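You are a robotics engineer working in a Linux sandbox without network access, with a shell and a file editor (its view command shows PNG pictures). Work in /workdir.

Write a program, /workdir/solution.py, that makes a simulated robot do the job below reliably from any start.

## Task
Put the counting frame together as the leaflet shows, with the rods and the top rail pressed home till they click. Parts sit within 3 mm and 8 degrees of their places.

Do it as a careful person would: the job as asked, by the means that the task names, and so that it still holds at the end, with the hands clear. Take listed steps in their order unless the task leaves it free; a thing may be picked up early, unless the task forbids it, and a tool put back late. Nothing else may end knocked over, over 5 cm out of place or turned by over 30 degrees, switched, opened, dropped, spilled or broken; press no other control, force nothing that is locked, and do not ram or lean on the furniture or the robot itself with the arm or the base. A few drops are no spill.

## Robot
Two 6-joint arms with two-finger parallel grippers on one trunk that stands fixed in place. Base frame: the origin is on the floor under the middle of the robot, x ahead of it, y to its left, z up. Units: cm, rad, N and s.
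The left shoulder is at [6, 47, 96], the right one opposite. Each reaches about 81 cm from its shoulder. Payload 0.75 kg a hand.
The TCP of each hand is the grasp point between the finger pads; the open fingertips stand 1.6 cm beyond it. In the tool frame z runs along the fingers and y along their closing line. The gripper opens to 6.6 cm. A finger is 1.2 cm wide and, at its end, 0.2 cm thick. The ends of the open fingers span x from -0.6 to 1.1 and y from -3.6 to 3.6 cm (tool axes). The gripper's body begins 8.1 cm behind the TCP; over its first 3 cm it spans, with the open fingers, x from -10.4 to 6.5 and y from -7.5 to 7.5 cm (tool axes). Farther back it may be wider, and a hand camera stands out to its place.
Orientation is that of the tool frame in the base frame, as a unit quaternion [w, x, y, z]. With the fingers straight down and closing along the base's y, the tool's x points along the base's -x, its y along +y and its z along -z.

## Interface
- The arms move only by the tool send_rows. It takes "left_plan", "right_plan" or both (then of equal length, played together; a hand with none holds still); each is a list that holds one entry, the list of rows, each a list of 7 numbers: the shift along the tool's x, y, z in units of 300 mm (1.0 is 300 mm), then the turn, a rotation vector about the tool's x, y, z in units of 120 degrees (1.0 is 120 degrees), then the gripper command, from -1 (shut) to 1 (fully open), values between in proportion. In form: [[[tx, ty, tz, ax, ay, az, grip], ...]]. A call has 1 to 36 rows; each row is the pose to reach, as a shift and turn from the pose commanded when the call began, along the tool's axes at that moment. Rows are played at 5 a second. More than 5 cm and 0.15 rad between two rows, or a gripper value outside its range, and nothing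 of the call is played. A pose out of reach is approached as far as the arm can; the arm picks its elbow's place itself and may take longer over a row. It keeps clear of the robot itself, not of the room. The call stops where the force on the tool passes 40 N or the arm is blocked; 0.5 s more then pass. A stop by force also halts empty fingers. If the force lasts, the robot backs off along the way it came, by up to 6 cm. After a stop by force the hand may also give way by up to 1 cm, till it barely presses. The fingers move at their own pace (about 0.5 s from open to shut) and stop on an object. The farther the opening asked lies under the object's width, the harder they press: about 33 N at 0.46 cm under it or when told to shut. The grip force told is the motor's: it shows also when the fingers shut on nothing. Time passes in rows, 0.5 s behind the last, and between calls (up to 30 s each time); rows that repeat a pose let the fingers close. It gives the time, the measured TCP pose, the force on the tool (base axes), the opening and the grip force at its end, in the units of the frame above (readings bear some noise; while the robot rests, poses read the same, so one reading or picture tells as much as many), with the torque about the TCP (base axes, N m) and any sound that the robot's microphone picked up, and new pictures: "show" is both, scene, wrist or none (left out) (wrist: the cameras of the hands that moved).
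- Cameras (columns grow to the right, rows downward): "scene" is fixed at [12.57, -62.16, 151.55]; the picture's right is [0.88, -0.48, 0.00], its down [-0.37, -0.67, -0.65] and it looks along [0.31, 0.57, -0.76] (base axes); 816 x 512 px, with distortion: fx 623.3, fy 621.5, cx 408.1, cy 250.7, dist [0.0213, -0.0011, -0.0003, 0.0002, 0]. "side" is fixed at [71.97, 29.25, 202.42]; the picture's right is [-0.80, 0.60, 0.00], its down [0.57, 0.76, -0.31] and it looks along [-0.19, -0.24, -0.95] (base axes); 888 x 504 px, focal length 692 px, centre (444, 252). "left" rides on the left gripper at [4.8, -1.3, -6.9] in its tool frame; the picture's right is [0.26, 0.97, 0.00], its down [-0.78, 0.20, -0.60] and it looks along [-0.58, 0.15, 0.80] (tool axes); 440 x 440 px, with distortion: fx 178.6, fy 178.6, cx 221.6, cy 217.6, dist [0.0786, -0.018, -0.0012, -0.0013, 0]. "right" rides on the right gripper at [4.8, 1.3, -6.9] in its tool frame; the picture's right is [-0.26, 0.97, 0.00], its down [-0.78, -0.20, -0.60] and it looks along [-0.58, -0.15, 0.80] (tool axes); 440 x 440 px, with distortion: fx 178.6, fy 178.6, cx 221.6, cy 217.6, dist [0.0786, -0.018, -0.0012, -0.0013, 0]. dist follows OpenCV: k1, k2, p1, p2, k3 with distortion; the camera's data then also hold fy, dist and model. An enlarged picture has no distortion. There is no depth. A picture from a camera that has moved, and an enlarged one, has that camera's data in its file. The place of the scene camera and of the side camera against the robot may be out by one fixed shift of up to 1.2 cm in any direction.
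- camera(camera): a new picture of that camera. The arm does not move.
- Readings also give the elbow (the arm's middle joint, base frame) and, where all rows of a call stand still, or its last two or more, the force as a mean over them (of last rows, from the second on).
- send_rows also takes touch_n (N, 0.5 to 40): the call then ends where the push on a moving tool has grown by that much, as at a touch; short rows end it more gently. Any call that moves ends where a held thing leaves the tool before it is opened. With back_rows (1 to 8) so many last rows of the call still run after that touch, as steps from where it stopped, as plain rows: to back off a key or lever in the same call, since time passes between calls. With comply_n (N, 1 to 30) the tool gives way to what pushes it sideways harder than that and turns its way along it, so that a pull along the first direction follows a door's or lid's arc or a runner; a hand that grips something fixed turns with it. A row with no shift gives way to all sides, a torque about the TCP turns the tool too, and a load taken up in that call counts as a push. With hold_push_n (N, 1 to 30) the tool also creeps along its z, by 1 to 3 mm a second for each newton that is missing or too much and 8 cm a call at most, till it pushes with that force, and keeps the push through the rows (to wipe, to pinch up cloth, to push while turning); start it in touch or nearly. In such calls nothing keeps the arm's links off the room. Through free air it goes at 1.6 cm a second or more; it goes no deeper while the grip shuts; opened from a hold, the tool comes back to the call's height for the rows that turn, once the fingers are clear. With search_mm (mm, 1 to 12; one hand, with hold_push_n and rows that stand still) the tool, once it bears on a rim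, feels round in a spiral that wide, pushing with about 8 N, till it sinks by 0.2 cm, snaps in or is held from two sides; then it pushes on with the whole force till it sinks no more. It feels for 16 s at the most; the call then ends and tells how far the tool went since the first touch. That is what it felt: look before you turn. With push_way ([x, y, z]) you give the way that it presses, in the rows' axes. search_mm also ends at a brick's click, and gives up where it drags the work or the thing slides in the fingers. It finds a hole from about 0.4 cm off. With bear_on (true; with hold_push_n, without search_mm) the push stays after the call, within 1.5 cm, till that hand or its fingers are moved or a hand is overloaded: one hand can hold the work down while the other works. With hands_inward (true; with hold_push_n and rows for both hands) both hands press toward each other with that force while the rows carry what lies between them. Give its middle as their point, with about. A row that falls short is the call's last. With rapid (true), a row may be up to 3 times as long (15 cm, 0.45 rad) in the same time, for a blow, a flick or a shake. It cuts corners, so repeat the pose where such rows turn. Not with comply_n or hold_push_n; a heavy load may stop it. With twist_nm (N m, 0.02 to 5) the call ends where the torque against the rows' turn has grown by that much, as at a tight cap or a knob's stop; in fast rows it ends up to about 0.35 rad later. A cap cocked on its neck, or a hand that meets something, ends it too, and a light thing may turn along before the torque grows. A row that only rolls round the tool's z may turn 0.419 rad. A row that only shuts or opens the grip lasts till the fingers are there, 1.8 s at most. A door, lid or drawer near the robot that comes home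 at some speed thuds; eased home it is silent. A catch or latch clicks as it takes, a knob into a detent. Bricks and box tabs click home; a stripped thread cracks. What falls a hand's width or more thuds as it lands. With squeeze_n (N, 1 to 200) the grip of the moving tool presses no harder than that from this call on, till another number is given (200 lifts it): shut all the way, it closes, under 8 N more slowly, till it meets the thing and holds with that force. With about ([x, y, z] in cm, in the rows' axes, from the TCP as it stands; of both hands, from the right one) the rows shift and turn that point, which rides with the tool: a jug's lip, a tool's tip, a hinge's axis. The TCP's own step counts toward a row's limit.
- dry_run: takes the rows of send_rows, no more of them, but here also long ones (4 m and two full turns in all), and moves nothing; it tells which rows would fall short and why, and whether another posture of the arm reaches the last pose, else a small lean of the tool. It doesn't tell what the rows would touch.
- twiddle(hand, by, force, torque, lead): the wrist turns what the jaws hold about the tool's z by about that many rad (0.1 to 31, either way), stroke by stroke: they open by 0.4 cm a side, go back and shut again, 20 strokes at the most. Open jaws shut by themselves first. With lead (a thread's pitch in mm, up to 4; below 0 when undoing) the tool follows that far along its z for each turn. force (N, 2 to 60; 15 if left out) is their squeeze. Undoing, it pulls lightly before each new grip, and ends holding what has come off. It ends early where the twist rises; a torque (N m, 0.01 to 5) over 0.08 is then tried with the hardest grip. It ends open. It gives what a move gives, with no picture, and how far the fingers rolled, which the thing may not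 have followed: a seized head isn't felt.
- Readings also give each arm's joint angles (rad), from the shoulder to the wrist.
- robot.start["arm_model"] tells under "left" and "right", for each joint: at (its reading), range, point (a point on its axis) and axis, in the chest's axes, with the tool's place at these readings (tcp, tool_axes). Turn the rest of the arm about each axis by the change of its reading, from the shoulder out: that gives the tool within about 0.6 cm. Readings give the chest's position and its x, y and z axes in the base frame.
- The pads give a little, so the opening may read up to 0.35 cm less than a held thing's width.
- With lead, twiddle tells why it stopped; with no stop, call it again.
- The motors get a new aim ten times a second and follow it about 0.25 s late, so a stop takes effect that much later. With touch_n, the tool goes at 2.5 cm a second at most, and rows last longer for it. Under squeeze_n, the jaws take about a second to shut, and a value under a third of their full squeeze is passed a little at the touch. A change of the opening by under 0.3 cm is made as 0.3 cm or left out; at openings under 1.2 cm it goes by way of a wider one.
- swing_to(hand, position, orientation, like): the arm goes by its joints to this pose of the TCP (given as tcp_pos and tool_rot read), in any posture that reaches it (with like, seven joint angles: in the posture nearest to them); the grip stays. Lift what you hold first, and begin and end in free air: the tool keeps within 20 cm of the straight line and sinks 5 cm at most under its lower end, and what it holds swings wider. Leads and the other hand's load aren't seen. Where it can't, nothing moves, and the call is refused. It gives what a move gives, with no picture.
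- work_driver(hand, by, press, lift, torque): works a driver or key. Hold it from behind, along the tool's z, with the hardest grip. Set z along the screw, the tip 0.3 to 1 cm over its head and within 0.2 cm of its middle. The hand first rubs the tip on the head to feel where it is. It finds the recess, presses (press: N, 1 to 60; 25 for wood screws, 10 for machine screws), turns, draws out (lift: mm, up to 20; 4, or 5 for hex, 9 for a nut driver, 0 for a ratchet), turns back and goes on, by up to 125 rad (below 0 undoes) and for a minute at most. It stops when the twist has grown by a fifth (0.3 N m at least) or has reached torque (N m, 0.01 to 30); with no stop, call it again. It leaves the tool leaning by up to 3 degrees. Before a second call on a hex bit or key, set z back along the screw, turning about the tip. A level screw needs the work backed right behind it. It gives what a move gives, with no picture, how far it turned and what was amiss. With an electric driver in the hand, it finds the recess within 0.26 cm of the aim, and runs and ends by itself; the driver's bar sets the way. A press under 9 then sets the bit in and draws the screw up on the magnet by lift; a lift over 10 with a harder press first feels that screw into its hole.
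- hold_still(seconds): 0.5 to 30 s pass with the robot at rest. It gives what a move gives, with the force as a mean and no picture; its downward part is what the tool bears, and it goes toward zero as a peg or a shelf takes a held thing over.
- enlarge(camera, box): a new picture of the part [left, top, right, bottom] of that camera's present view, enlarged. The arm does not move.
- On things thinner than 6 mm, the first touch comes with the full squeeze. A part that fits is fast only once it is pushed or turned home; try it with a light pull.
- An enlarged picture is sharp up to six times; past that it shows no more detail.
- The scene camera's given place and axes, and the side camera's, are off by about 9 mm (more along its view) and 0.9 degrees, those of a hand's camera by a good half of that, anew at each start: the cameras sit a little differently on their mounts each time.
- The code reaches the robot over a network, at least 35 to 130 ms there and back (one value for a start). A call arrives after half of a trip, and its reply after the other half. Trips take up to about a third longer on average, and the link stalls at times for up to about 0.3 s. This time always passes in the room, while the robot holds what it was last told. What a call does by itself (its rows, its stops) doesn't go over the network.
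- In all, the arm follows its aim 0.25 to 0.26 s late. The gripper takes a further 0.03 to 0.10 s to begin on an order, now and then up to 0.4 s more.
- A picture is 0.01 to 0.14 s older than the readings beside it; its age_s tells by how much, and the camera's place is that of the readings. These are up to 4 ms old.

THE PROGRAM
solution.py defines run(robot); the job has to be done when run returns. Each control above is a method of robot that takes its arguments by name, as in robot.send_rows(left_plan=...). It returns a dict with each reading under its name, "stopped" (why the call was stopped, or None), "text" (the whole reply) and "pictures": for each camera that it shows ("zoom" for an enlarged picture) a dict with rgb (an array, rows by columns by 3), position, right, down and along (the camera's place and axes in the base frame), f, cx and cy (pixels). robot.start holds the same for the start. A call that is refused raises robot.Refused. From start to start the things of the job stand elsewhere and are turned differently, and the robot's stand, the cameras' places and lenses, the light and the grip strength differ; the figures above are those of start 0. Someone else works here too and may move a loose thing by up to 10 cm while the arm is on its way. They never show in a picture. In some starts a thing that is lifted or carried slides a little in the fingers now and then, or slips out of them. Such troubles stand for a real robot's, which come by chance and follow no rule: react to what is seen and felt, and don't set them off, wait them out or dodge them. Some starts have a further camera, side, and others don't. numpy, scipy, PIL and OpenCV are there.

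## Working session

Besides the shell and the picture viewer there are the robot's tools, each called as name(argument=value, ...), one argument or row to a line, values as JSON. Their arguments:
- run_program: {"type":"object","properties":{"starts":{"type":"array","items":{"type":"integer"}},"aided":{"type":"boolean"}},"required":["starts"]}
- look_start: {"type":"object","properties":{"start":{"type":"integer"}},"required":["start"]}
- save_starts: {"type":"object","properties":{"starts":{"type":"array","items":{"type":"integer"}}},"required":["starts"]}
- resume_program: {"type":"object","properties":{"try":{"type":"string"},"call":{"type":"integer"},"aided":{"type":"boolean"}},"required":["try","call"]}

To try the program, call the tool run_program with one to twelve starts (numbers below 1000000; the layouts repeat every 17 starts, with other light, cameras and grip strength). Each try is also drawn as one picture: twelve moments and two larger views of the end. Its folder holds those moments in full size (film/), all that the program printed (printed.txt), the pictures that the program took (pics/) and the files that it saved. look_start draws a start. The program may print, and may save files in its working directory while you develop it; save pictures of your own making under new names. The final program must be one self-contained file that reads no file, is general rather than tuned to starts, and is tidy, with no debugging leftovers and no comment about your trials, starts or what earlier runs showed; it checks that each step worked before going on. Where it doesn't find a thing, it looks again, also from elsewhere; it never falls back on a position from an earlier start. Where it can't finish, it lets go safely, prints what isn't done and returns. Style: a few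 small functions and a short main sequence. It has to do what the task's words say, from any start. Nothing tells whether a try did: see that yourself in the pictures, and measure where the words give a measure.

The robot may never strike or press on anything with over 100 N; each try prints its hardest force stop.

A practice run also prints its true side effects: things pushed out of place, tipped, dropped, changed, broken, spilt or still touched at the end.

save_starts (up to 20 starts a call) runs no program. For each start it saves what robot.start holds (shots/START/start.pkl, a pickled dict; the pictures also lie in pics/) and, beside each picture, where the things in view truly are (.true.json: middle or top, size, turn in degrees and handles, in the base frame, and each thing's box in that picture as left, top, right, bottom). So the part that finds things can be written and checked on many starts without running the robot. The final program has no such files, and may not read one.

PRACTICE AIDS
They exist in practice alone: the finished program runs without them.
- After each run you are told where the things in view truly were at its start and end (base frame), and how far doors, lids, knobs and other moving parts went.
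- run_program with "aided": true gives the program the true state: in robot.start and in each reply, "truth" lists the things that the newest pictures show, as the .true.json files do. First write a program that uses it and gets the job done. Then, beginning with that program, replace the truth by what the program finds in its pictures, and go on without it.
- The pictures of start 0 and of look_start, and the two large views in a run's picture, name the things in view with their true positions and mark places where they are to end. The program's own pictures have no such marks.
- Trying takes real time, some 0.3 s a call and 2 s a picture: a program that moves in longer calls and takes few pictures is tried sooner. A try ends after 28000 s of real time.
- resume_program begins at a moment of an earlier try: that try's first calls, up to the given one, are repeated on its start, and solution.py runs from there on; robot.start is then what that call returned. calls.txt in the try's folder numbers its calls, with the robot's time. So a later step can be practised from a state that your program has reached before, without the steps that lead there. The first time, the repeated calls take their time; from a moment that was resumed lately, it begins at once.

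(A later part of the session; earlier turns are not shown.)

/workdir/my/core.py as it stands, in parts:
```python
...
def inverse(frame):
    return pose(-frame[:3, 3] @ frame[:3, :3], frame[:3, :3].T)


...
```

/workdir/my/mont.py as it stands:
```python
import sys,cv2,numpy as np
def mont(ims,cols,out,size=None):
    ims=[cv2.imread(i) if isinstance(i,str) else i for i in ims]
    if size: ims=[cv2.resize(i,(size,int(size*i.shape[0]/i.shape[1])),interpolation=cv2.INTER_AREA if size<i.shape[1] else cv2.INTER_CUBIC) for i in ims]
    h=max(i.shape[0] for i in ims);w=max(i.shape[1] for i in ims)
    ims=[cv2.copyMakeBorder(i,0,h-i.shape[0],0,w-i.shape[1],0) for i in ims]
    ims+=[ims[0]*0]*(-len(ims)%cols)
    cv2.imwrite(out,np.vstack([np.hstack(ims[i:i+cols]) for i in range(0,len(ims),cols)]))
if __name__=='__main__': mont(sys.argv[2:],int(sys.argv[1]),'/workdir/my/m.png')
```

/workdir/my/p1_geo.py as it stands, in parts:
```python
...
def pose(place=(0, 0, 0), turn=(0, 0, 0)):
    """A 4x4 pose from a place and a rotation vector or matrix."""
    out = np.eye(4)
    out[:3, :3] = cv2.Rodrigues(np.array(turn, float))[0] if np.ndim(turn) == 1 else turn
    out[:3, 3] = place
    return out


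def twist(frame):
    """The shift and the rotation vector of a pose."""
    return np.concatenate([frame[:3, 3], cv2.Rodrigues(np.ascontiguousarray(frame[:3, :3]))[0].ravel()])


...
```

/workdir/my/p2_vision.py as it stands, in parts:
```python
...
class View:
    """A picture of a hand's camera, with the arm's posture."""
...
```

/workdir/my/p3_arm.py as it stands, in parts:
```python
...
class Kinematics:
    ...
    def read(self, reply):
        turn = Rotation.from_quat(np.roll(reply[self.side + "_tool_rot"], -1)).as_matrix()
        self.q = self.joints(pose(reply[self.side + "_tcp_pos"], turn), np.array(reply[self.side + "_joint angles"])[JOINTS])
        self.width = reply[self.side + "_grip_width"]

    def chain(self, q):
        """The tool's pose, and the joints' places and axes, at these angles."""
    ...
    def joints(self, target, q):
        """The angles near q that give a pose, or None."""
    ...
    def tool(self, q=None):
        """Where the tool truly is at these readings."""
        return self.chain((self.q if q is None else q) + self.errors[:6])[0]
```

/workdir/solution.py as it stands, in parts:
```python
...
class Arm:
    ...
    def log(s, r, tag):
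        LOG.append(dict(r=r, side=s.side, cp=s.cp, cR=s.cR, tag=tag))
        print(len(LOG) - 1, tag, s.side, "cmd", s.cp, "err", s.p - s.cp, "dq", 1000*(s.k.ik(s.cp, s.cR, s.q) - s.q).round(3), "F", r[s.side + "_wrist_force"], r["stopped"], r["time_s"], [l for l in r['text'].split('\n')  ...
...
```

View /workdir/my/m.png

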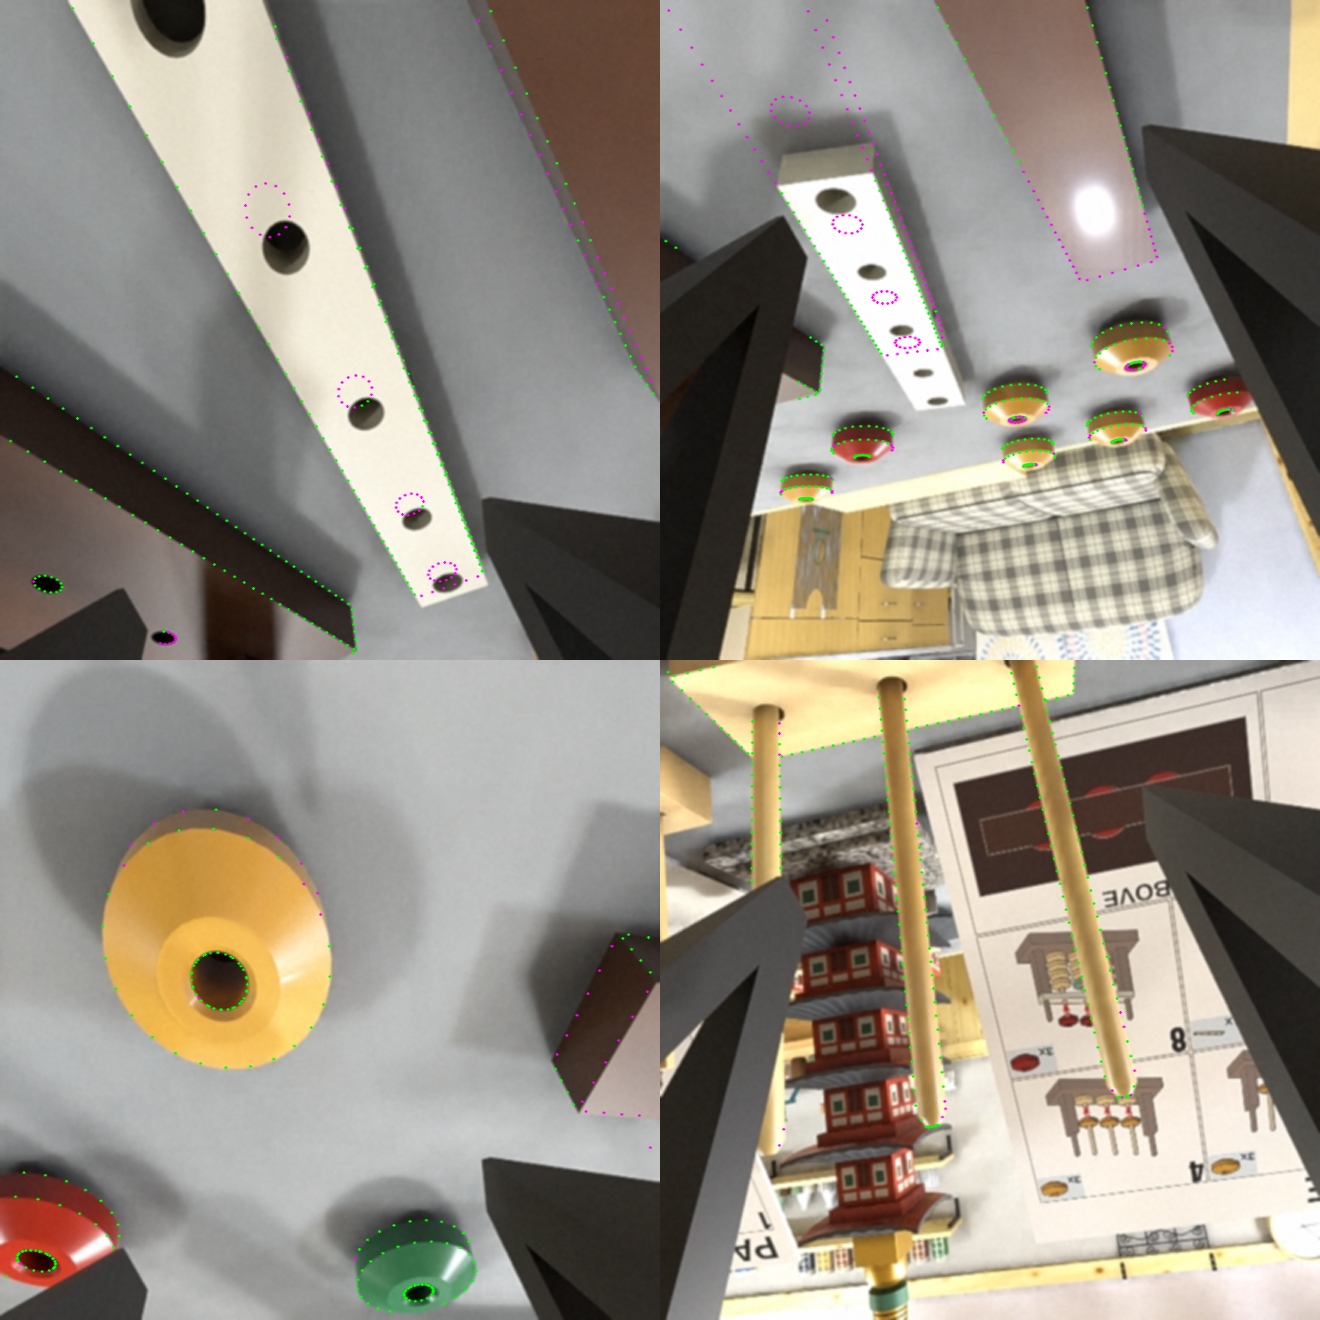

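```bash
cd /workdir; ls my; grep -E "close|stopp|side eff|push" runs/006_start0/printed.txt | cut -c1-220 | head -20; sed -n 45,66p runs/006_start0/calls.txt | cut -c1-160
```

```text
ba.py
ba1.txt
ba6.txt
ba_004_start0.pkl
ba_005_start1.pkl
ba_005_start6.pkl
col.py
core.py
dev.py
dims.pkl
dims.py
dims0.py
exp_head.py
f1.txt
f6.txt
fitk.py
gripv.py
kin.py
lag.py
m.png
mont.py
ortho.py
p1_geo.py
p2_vision.py
p3_arm.py
plot.py
pnp0.py
scenes0.png
scenes12.png
scenes6.png
sides.png
t1.py
t2.py
24 close right cmd [ 52. -14.  94.] err [-0.24 -0.06 -0.29] dq [-3.  1. -7.  4. -3. -5.] F [1.9, 1.0, 5.4] None 36.0 []
31 close right cmd [57.  -9.2 93.5] err [ 0.09 -0.11 -0.35] dq [  1.  -9.   8.   6. -14.  -7.] F [2.1, 1.6, 6.2] None 39.4 []
38 close right cmd [ 50. -12.  88.] err [ 0.07 -0.13 -0.28] dq [ 2. -7.  3.  3. -3. -3.] F [1.4, 2.0, 4.5] None 43.5 []
45 close right cmd [48. -8. 82.] err [-0.1  -0.07 -0.08] dq [-0. -0.  1.  2. -6. -1.] F [2.4, 1.9, 6.1] None 49.2 []
52 close right cmd [ 42. -10.  80.] err [-0.11 -0.17 -0.18] dq [-0. -1. -5.  4.  0. -6.] F [2.3, 1.0, 5.8] None 54.5 []
59 close right cmd [ 42. -24.  79.] err [ 0.04 -0.18 -0.09] dq [ 4. -3.  2. -3. -5.  3.] F [2.4, 1.0, 6.3] None 61.1 []
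66 close right cmd [ 52. -32.  93.] err [-0.16  0.07 -0.23] dq [-2. -2. -4. -2. -2.  3.] F [1.5, 1.0, 5.6] None 66.0 []
73 close right cmd [ 50. -32.  86.] err [-0.01 -0.07 -0.08] dq [-1. -3.  3. -6. -7. -1.] F [1.3, 1.1, 4.3] None 70.1 []
80 close right cmd [ 57. -13.  95.] err [-0.05 -0.19 -0.4 ] dq [ 1. -4. -2.  5. -4. -1.] F [3.9, 1.1, 5.3] None 75.8 []
45 47.5 s send_rows
46 49.2 s send_rows
47 49.2 s enlarge
48 49.3 s enlarge
49 49.3 s enlarge
50 49.4 s enlarge
51 51.1 s send_rows
52 52.5 s send_rows
53 54.5 s send_rows
54 54.5 s enlarge
55 54.6 s enlarge
56 54.6 s enlarge
57 54.7 s enlarge
58 56.6 s send_rows
59 59.2 s send_rows
60 61.1 s send_rows
61 61.2 s enlarge
62 61.2 s enlarge
63 61.3 s enlarge
64 61.3 s enlarge
65 63.3 s send_rows
66 65.1 s send_rows
```

View /workdir/runs/006_start0/film.png

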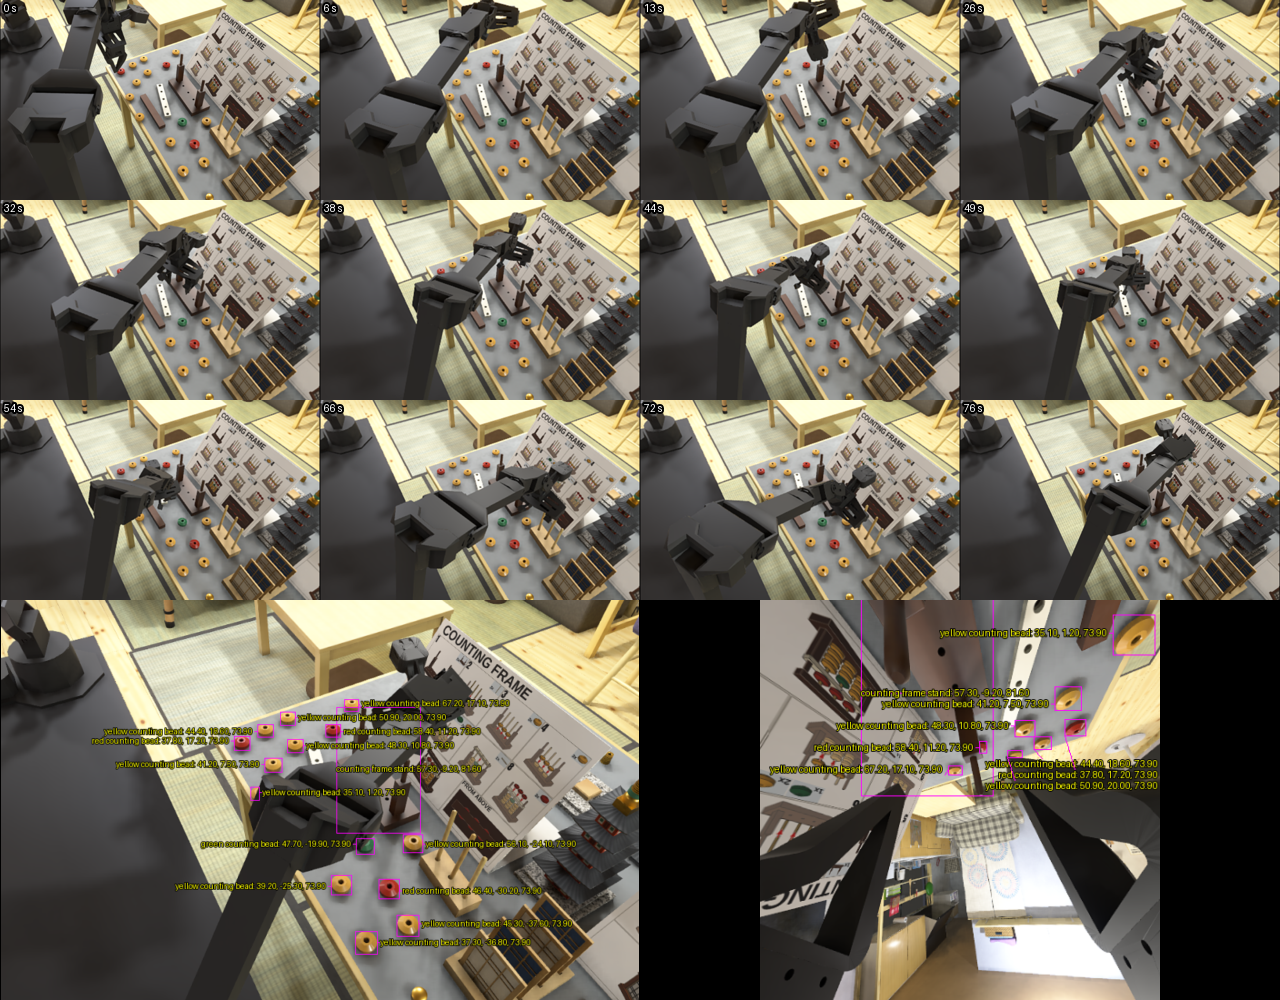

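```bash
cd /workdir/my; df -h /workdir | tail -1
cat > p4_motion.py <<'E'


class Arm(Kinematics):
    """Moves an arm so that the tool truly follows a path, in spite of its joints' friction."""

    def __init__(self, robot, side):
        super().__init__(robot.start, side)
        self.robot, self.aim, self.heading = robot, self.q, np.zeros(6)
        self.opening, self.held, self.in_hand, self.clicked = 6.6, None, np.eye(4), False

    def lag(self, q, heading):
        """How far the joints trail their command when they move one way or the other."""
        reach = norm((self.chain(q)[1][4] - self.pivots[1])[:2])
        return np.where(heading > 0, [0.003, -0.003, 0.001, 0.004, 0.003, 0.003],
                        [-0.003, -0.012 - 0.0007 * reach, -0.016, -0.004, -0.005, -0.003])

    def solve(self, target, q=None):
        """The readings near q at which the tool truly has this pose, or None."""
        angles = self.joints(target, (self.q if q is None else q) + self.errors[:6])
        return None if angles is None else angles - self.errors[:6]

    def swing(self, q):
        heading = np.sign(q - self.q)
        aim = q + self.lag(q, heading)
        frame = self.chain(aim)[0]
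        reply = self.robot.swing_to(hand=self.side, position=frame[:3, 3].tolist(), like=np.insert(aim, 2, 0).tolist(),
                                    orientation=np.roll(Rotation.from_matrix(frame[:3, :3]).as_quat(), 1).tolist())
        self.read(reply)
        self.aim, self.heading = self.joints(frame, self.q), heading
        return reply

    def play(self, aims, **options):
        """Sends the joints' aims as rows, and notes which aim is in force afterwards."""
        start = self.chain(self.aim)[0]
        steps = np.array([twist(inverse(start) @ self.chain(aim)[0]) for aim in aims])
        rows = np.c_[steps[:, :3] / 30, steps[:, 3:] / np.radians(120), np.full(len(steps), self.opening / 3.3 - 1)]
        reply = self.robot.send_rows(**{self.side + "_plan": [rows.tolist()]}, **options)
        self.read(reply)
        self.aim = aims[-1]
        return reply

    def slide(self, target, step=2.0, **options):
        """Moves the tool along a straight line."""
        start = self.tool()
        change = twist(inverse(start) @ target)
        count = int(max(norm(change[:3]) / step, norm(change[3:]) / 0.08)) + 1
        q, lag, aims = self.q, self.aim - self.q, [self.aim]
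        for k in range(1, count + 1):
            goal = self.solve(start @ pose(*np.split(change * k / count, 2)), q)
            turning = (goal - q) * self.heading < -3e-4
            self.heading = np.where(turning, -self.heading, self.heading)
            q, lag = goal, np.where(turning, self.lag(goal, self.heading), lag)
            aims += [(aims[-1] + q + lag) / 2, q + lag] if turning[1:3].any() else [q + lag]
        return self.play(aims[1:], **options)

    def look(self, part=None):
        """A new view of the hand's camera, or of a part of its picture."""
        if part is None:
            return View(self.robot.camera(camera=self.side)["pictures"][self.side], self)
        return View(self.robot.enlarge(camera=self.side, box=part)["pictures"]["zoom"], self)


def facing(place, azimuth, pitch, roll=0.0):
    """A tool pose: the fingers point down and, by the pitch, towards the azimuth; the camera is under them."""
    turn = Rotation.from_euler("ZYZ", [azimuth, 180 - pitch, roll], degrees=True)
    return pose(place, turn.as_matrix())


SURVEY = {"right": [((27, -32, 102), 10, -12, 0), ((37, -40, 104), -10, 18, 25), ((35, -16, 102), 25, 3, -30),
                    ((38, -8, 101), 10, 35, 0), ((28, -10, 101), 65, -8, 20), ((40, -18, 100), 70, 28, -15),
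                    ((36, -28, 99), -25, 35, -10)],
          "left": [((27, 20, 102), -10, -12, 0), ((37, 26, 104), 10, 18, -25), ((34, 12, 102), -25, 3, 30),
                   ((38, 2, 101), -10, 35, 0), ((27, 7, 101), -65, -5, -20), ((40, 12, 100), -70, 28, 15),
                   ((36, 18, 99), 25, 35, 10)]}
PARK = {"right": ((22, -42, 107), 0, 0), "left": ((22, 42, 107), 0, 0)}
E
cat > rec.py <<'E'


import pickle as _pk, traceback as _tb, time as _time
class _Rec:
    def __init__(s, robot):
        s._r, s.start, s.Refused, s.log = robot, robot.start, robot.Refused, []
    def __getattr__(s, name):
        def call(**kw):
            try:
                r = getattr(s._r, name)(**kw)
            except s.Refused as e:
                s.log.append((name, kw, str(e))); raise
            k = dict(r)
            if "pictures" in k:
                k["pictures"] = {c: {**p, "rgb": cv2.imencode(".png", p["rgb"])[1]} for c, p in r["pictures"].items()}
            s.log.append((name, kw, k))
            return r
        return call
_run = run
def run(robot):
    np.set_printoptions(precision=2, suppress=True, linewidth=200)
    rec = _Rec(robot)
    globals()["REC"] = rec
    try:
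        _run(rec)
    except Exception:
        print(_tb.format_exc()[-1500:])
    finally:
        _pk.dump(dict(start=robot.start, log=rec.log), open("rec.pkl", "wb"))
E
cat > build.py <<'E'
import sys,os
D=os.path.dirname(os.path.abspath(__file__))
parts=[f for f in sorted(os.listdir(D)) if f[0]=='p' and f[1].isdigit() and f.endswith('.py')]+sys.argv[1:]
open(D+'/../solution.py','w').write(''.join(open(f'{D}/{f}').read() for f in parts))
E
cat > x_survey.py <<'E'


def run(robot):
    arms = [Arm(robot, side) for side in ("left", "right")]
    arms[1].swing(arms[1].solve(facing(*PARK["right"])))
    for arm in arms:
        for spec in SURVEY[arm.side]:
            q = arm.solve(facing(*spec), arm.zero)
            arm.swing(q); arm.look()
            print(arm.side, (1000 * (arm.q - q)).round(), file=open("lag.txt", "a"))
        arm.swing(arm.solve(facing(*PARK[arm.side]), arm.zero))
E
python - <<'E'
from dev import *
st=pickle.load(open('../shots/0/start.pkl','rb'))
class R: start=st
for side in SURVEY:
    a=Arm(R,side);print(a.limits.T, a.zero)
    for s in SURVEY[side]+[PARK[side]]:
        f=facing(*s);q=a.solve(f,a.zero);print(side,q,norm(f[:3,3]-20*f[:3,2]-a.pivots[1]).round(1))
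print(facing((0,0,0),0,30))
E
python build.py x_survey.py rec.py
```

```text
/dev/vda        252G  1.9G   80G   3% /
[[-3.054 -1.815  0.035 -3.054 -1.833 -3.054]
 [ 3.054  1.222  3.107  3.054  2.199  3.054]] [1.047 0.211 1.266 0.001 1.676 1.046]
right [ 0.56  -0.195  1.935  0.079  1.597  0.379] 39.1
right [ 0.313 -0.314  1.998 -0.156  1.184  0.962] 37.6
right [ 0.828  0.192  1.457 -0.02   1.445 -0.13 ] 48.9
right [ 1.061  0.246  1.536 -0.549  1.017  1.098] 47.5
right [ 1.041  0.349  1.268 -0.013  1.665  0.254] 52.1
right [ 0.581  0.065  1.773  0.356  0.933 -1.064] 42.7
right [ 0.882 -0.098  2.047 -0.664  1.121  1.419] 36.4
right [ 0.303 -0.637  2.097  0.     1.682  0.302] 35.2
[[-3.054 -1.815  0.035 -3.054 -1.833 -3.054]
 [ 3.054  1.222  3.107  3.054  2.199  3.054]] [1.044 0.187 1.296 0.001 1.67  1.043]
left [0.835 0.057 1.65  0.128 1.601 0.653] 45.3
left [ 0.725 -0.082  1.766 -0.255  1.268  1.388] 42.9
left [ 0.907  0.277  1.337 -0.024  1.482 -0.052] 51.0
left [ 1.122  0.431  1.254 -0.54   1.131  1.1  ] 52.3
left [ 1.089  0.39   1.199 -0.004  1.64   0.303] 53.1
left [ 0.705  0.179  1.62   0.293  0.93  -0.906] 45.8
left [ 1.046  0.158  1.729 -0.642  1.263  1.51 ] 43.6
left [ 0.303 -0.637  2.097  0.     1.682  0.302] 35.2
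[[-0.866  0.     0.5    0.   ]
 [ 0.     1.     0.     0.   ]
 [-0.5    0.    -0.866  0.   ]
 [ 0.     0.     0.     1.   ]]
```

run_program(
  starts=[0,5,16,10],
)

```text
start 0: the program ran to its end; ended at 29 s after 31 calls; force stops 0; side effects: none; picture: runs/007_start0/film.png
truly, at the start (base frame, cm): counting frame stand middle [57.3, -9.2, 81.6], turned -93.0 degrees; yellow counting bead middle [44.4, 18.6, 73.9], turned -119.0 degrees; yellow counting bead middle [45.3, -37.6, 73.9], turned 52.0 degrees; yellow counting bead middle [67.2, 17.1, 73.9], turned -35.0 degrees; yellow counting bead middle [48.3, 10.8, 73.9], turned 10.0 degrees; red counting bead middle [37.8, 17.2, 73.9], turned -117.0 degrees; yellow counting bead middle [37.3, -36.8, 73.9], turned 148.0 degrees; yellow counting bead middle [50.9, 20.0, 73.9], turned 98.0 degrees; yellow counting bead middle [35.1, 1.2, 73.9], turned -91.0 degrees; green counting bead middle [47.7, -19.9, 73.9], turned -71.0 degrees; red counting bead middle [46.4, -30.2, 73.9], turned 177.0 degrees; yellow counting bead middle [34.2, -10.0, 73.9], turned 30.0 degrees; yellow counting bead middle [41.2, 7.5, 73.9], turned 64.0 degrees; yellow counting bead middle [56.1, -24.1, 73.9], turned 21.0 degrees; yellow counting bead middle [39.2, -25.3, 73.9], turned 156.0 degrees; red counting bead middle [58.4, 11.2, 73.9], turned 111.0 degrees
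truly, at the end (base frame, cm): counting frame stand middle [57.3, -9.2, 81.6], turned -93.0 degrees; yellow counting bead middle [44.4, 18.6, 73.9], turned -119.0 degrees; yellow counting bead middle [45.3, -37.6, 73.9], turned 52.0 degrees; yellow counting bead middle [67.2, 17.1, 73.9], turned -35.0 degrees; yellow counting bead middle [48.3, 10.8, 73.9], turned 10.0 degrees; red counting bead middle [37.8, 17.2, 73.9], turned -117.0 degrees; yellow counting bead middle [37.3, -36.8, 73.9], turned 148.0 degrees; yellow counting bead middle [50.9, 20.0, 73.9], turned 98.0 degrees; yellow counting bead middle [35.1, 1.2, 73.9], turned -91.0 degrees; green counting bead middle [47.7, -19.9, 73.9], turned -71.0 degrees; red counting bead middle [46.4, -30.2, 73.9], turned 177.0 degrees; yellow counting bead middle [34.2, -10.0, 73.9], turned 30.0 degrees; yellow counting bead middle [41.2, 7.5, 73.9], turned 64.0 degrees; yellow counting bead middle [56.1, -24.1, 73.9], turned 21.0 degrees; yellow counting bead middle [39.2, -25.3, 73.9], turned 156.0 degrees; red counting bead middle [58.4, 11.2, 73.9], turned 111.0 degrees

start 5: the program ran to its end; ended at 31 s after 31 calls; force stops 0; side effects: none; picture: runs/007_start5/film.png
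truly, at the start (base frame, cm): counting frame stand middle [57.6, -6.2, 81.6], turned -77.0 degrees; yellow counting bead middle [46.3, 3.0, 73.9], turned -1.0 degrees; yellow counting bead middle [52.7, -33.7, 73.9], turned -43.0 degrees; yellow counting bead middle [59.7, 11.2, 73.9], turned 85.0 degrees; yellow counting bead middle [56.1, 18.7, 73.9], turned -68.0 degrees; red counting bead middle [49.2, 25.2, 73.9], turned 18.0 degrees; yellow counting bead middle [43.4, -23.9, 73.9], turned -28.0 degrees; yellow counting bead middle [40.3, 25.8, 73.9], turned 124.0 degrees; yellow counting bead middle [47.3, 9.1, 73.9], turned 74.0 degrees; green counting bead middle [49.6, -23.7, 73.9], turned 76.0 degrees; red counting bead middle [36.9, -31.9, 73.9], turned -134.0 degrees; yellow counting bead middle [63.8, 23.0, 73.9], turned 155.0 degrees; yellow counting bead middle [37.7, 8.9, 73.9], turned -5.0 degrees; yellow counting bead middle [44.1, -31.7, 73.9], turned 66.0 degrees; yellow counting bead middle [36.7, -20.4, 73.9], turned -71.0 degrees; red counting bead middle [40.6, 14.7, 73.9], turned 103.0 degrees
truly, at the end (base frame, cm): counting frame stand middle [57.6, -6.2, 81.6], turned -77.0 degrees; yellow counting bead middle [46.3, 3.0, 73.9], turned -1.0 degrees; yellow counting bead middle [52.7, -33.7, 73.9], turned -43.0 degrees; yellow counting bead middle [59.7, 11.2, 73.9], turned 85.0 degrees; yellow counting bead middle [56.1, 18.7, 73.9], turned -68.0 degrees; red counting bead middle [49.2, 25.2, 73.9], turned 18.0 degrees; yellow counting bead middle [43.4, -23.9, 73.9], turned -28.0 degrees; yellow counting bead middle [40.3, 25.8, 73.9], turned 124.0 degrees; yellow counting bead middle [47.3, 9.1, 73.9], turned 74.0 degrees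; green counting bead middle [49.6, -23.7, 73.9], turned 76.0 degrees; red counting bead middle [36.9, -31.9, 73.9], turned -134.0 degrees; yellow counting bead middle [63.8, 23.0, 73.9], turned 155.0 degrees; yellow counting bead middle [37.7, 8.9, 73.9], turned -5.0 degrees; yellow counting bead middle [44.1, -31.7, 73.9], turned 66.0 degrees; yellow counting bead middle [36.7, -20.4, 73.9], turned -71.0 degrees; red counting bead middle [40.6, 14.7, 73.9], turned 103.0 degrees

start 16: the program ran to its end; ended at 29 s after 31 calls; force stops 0; side effects: none; picture: runs/007_start16/film.png
truly, at the start (base frame, cm): counting frame stand middle [54.5, -5.4, 81.6], turned -95.0 degrees; yellow counting bead middle [49.1, 25.2, 73.9], turned -133.0 degrees; yellow counting bead middle [40.3, -25.2, 73.9], turned -70.0 degrees; yellow counting bead middle [65.9, 19.5, 73.9], turned -74.0 degrees; yellow counting bead middle [42.2, 24.7, 73.9], turned -122.0 degrees; red counting bead middle [45.4, 15.0, 73.9], turned 89.0 degrees; yellow counting bead middle [47.3, -21.0, 73.9], turned -69.0 degrees; yellow counting bead middle [53.5, 10.7, 73.9], turned 28.0 degrees; yellow counting bead middle [58.2, 21.1, 73.9], turned -109.0 degrees; green counting bead middle [53.8, -35.4, 73.9], turned -169.0 degrees; red counting bead middle [37.6, -16.2, 73.9], turned 107.0 degrees; yellow counting bead middle [36.8, 7.6, 73.9], turned -53.0 degrees; yellow counting bead middle [33.4, 24.1, 73.9], turned -7.0 degrees; yellow counting bead middle [36.8, -33.3, 73.9], turned 104.0 degrees; yellow counting bead middle [34.5, -7.7, 73.9], turned -164.0 degrees; red counting bead middle [44.5, -10.4, 73.9], turned -88.0 degrees
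truly, at the end (base frame, cm): counting frame stand middle [54.5, -5.4, 81.6], turned -95.0 degrees; yellow counting bead middle [49.1, 25.2, 73.9], turned -133.0 degrees; yellow counting bead middle [40.3, -25.2, 73.9], turned -70.0 degrees; yellow counting bead middle [65.9, 19.5, 73.9], turned -74.0 degrees; yellow counting bead middle [42.2, 24.7, 73.9], turned -122.0 degrees; red counting bead middle [45.4, 15.0, 73.9], turned 89.0 degrees; yellow counting bead middle [47.3, -21.0, 73.9], turned -69.0 degrees; yellow counting bead middle [53.5, 10.7, 73.9], turned 28.0 degrees; yellow counting bead middle [58.2, 21.1, 73.9], turned -109.0 degrees; green counting bead middle [53.8, -35.4, 73.9], turned -169.0 degrees; red counting bead middle [37.6, -16.2, 73.9], turned 107.0 degrees; yellow counting bead middle [36.8, 7.6, 73.9], turned -53.0 degrees; yellow counting bead middle [33.4, 24.1, 73.9], turned -7.0 degrees; yellow counting bead middle [36.8, -33.3, 73.9], turned 104.0 degrees; yellow counting bead middle [34.5, -7.7, 73.9], turned -164.0 degrees; red counting bead middle [44.5, -10.4, 73.9], turned -88.0 degrees

start 10: the program ran to its end; ended at 29 s after 31 calls; force stops 0; side effects: none; picture: runs/007_start10/film.png
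truly, at the start (base frame, cm): counting frame stand middle [48.5, -15.8, 81.6], turned -92.0 degrees; yellow counting bead middle [50.3, 14.3, 73.9], turned -46.0 degrees; yellow counting bead middle [29.9, -29.9, 73.9], turned 133.0 degrees; yellow counting bead middle [49.9, -1.8, 73.9], turned 11.0 degrees; yellow counting bead middle [42.5, 15.4, 73.9], turned -131.0 degrees; red counting bead middle [56.4, 9.7, 73.9], turned 174.0 degrees; yellow counting bead middle [39.9, -39.2, 73.9], turned 38.0 degrees; yellow counting bead middle [35.7, 8.0, 73.9], turned -158.0 degrees; yellow counting bead middle [28.2, -2.3, 73.9], turned 178.0 degrees; green counting bead middle [50.4, -46.2, 73.9], turned -16.0 degrees; red counting bead middle [39.6, -32.7, 73.9], turned -4.0 degrees; yellow counting bead middle [49.0, 7.9, 73.9], turned 104.0 degrees; yellow counting bead middle [35.8, 0.0, 73.9], turned 107.0 degrees; yellow counting bead middle [42.9, -47.1, 73.9], turned -97.0 degrees; yellow counting bead middle [31.5, -45.7, 73.9], turned 59.0 degrees; red counting bead middle [43.0, 0.9, 73.9], turned -12.0 degrees
truly, at the end (base frame, cm): counting frame stand middle [48.5, -15.8, 81.6], turned -92.0 degrees; yellow counting bead middle [50.3, 14.3, 73.9], turned -46.0 degrees; yellow counting bead middle [29.9, -29.9, 73.9], turned 133.0 degrees; yellow counting bead middle [49.9, -1.8, 73.9], turned 11.0 degrees; yellow counting bead middle [42.5, 15.4, 73.9], turned -131.0 degrees; red counting bead middle [56.4, 9.7, 73.9], turned 174.0 degrees; yellow counting bead middle [39.9, -39.2, 73.9], turned 38.0 degrees; yellow counting bead middle [35.7, 8.0, 73.9], turned -158.0 degrees; yellow counting bead middle [28.2, -2.3, 73.9], turned 178.0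 degrees; green counting bead middle [50.4, -46.2, 73.9], turned -16.0 degrees; red counting bead middle [39.6, -32.7, 73.9], turned -4.0 degrees; yellow counting bead middle [49.0, 7.9, 73.9], turned 104.0 degrees; yellow counting bead middle [35.8, 0.0, 73.9], turned 107.0 degrees; yellow counting bead middle [42.9, -47.1, 73.9], turned -97.0 degrees; yellow counting bead middle [31.5, -45.7, 73.9], turned 59.0 degrees; red counting bead middle [43.0, 0.9, 73.9], turned -12.0 degrees
```

```bash
cd /workdir/my; cat >> dev.py <<'E'
import json,glob
class Done(BaseException): pass
def unpack(r):
    r=dict(r)
    if 'pictures' in r: r['pictures']={c:{**p,'rgb':cv2.imdecode(p['rgb'],1)} for c,p in r['pictures'].items()}
    return r
class Replay:
    class Refused(Exception): pass
    def __init__(s,run):
        s.dir=glob.glob(f'{D}/../runs/{run}')[0];L=pickle.load(open(s.dir+'/rec.pkl','rb'));s.start,s.log,s.i=L['start'],L['log'],0
        s.n=int(s.dir.split('start')[-1].split('_')[0])
    def truth(s): return json.load(open(f'{D}/../shots/{s.n%17}/pics/000_side.true.json'))['things']
    def __getattr__(s,name):
        def call(**kw):
            if s.i>=len(s.log): raise Done('end')
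            n,k,r=s.log[s.i]
            if n!=name: raise Done(f'diverged at {s.i}: {name} vs {n}')
            s.i+=1
            if isinstance(r,str): raise s.Refused(r)
            return unpack(r)
        return call
def allviews(run,upto=None):
    R=Replay(run);arms={s:Arm(R,s) for s in('left','right')};V=[]
    for i,(n,k,r) in enumerate(R.log[:upto]):
        if isinstance(r,str): continue
        for a in arms.values():
            if a.side+'_tcp_pos' in r: a.read(r)
        for c,p in unpack(r).get('pictures',{}).items():
            c=k['camera'] if c=='zoom' else c
            if c in arms: V.append(View(p,arms[c]));V[-1].i=i
    return R,arms,V
E
cat ../runs/007_start5/lag.txt; python - <<'E'
from dev import *
R,arms,V=allviews('007_start16')
mont([v.rgb.astype('u1')[::-1,::-1,::-1].copy() for v in V],5,'m.png',280)
print([k for k in R.log[2][2]])
E
```

```text
left [ 1. -3. -4. -2. -5.  3.]
left [-2. -5.  0.  5. -2. -7.]
left [-1.  0. -1.  4. -1.  5.]
left [ 2.  1.  4. -2. -1.  5.]
left [ -1.  -6.   2.   0. -10.   2.]
left [ 1.  0. -4. -2.  4.  9.]
left [-1. -5. -2.  6. -1. -4.]
right [-2. -6. -3.  1. -1. -4.]
right [ -1.  -7.   3.   5.   0. -11.]
right [-1. -5.  1.  2. -3.  5.]
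right [-1. -3.  4.  3. -0. -4.]
right [ 1. -0. -1. -1. -4.  3.]
right [-1.  3. -5. -3. 10.  3.]
right [ 1. -2. -1.  1.  3. -0.]
['stopped', 'text', 'taken', 'pictures']
```

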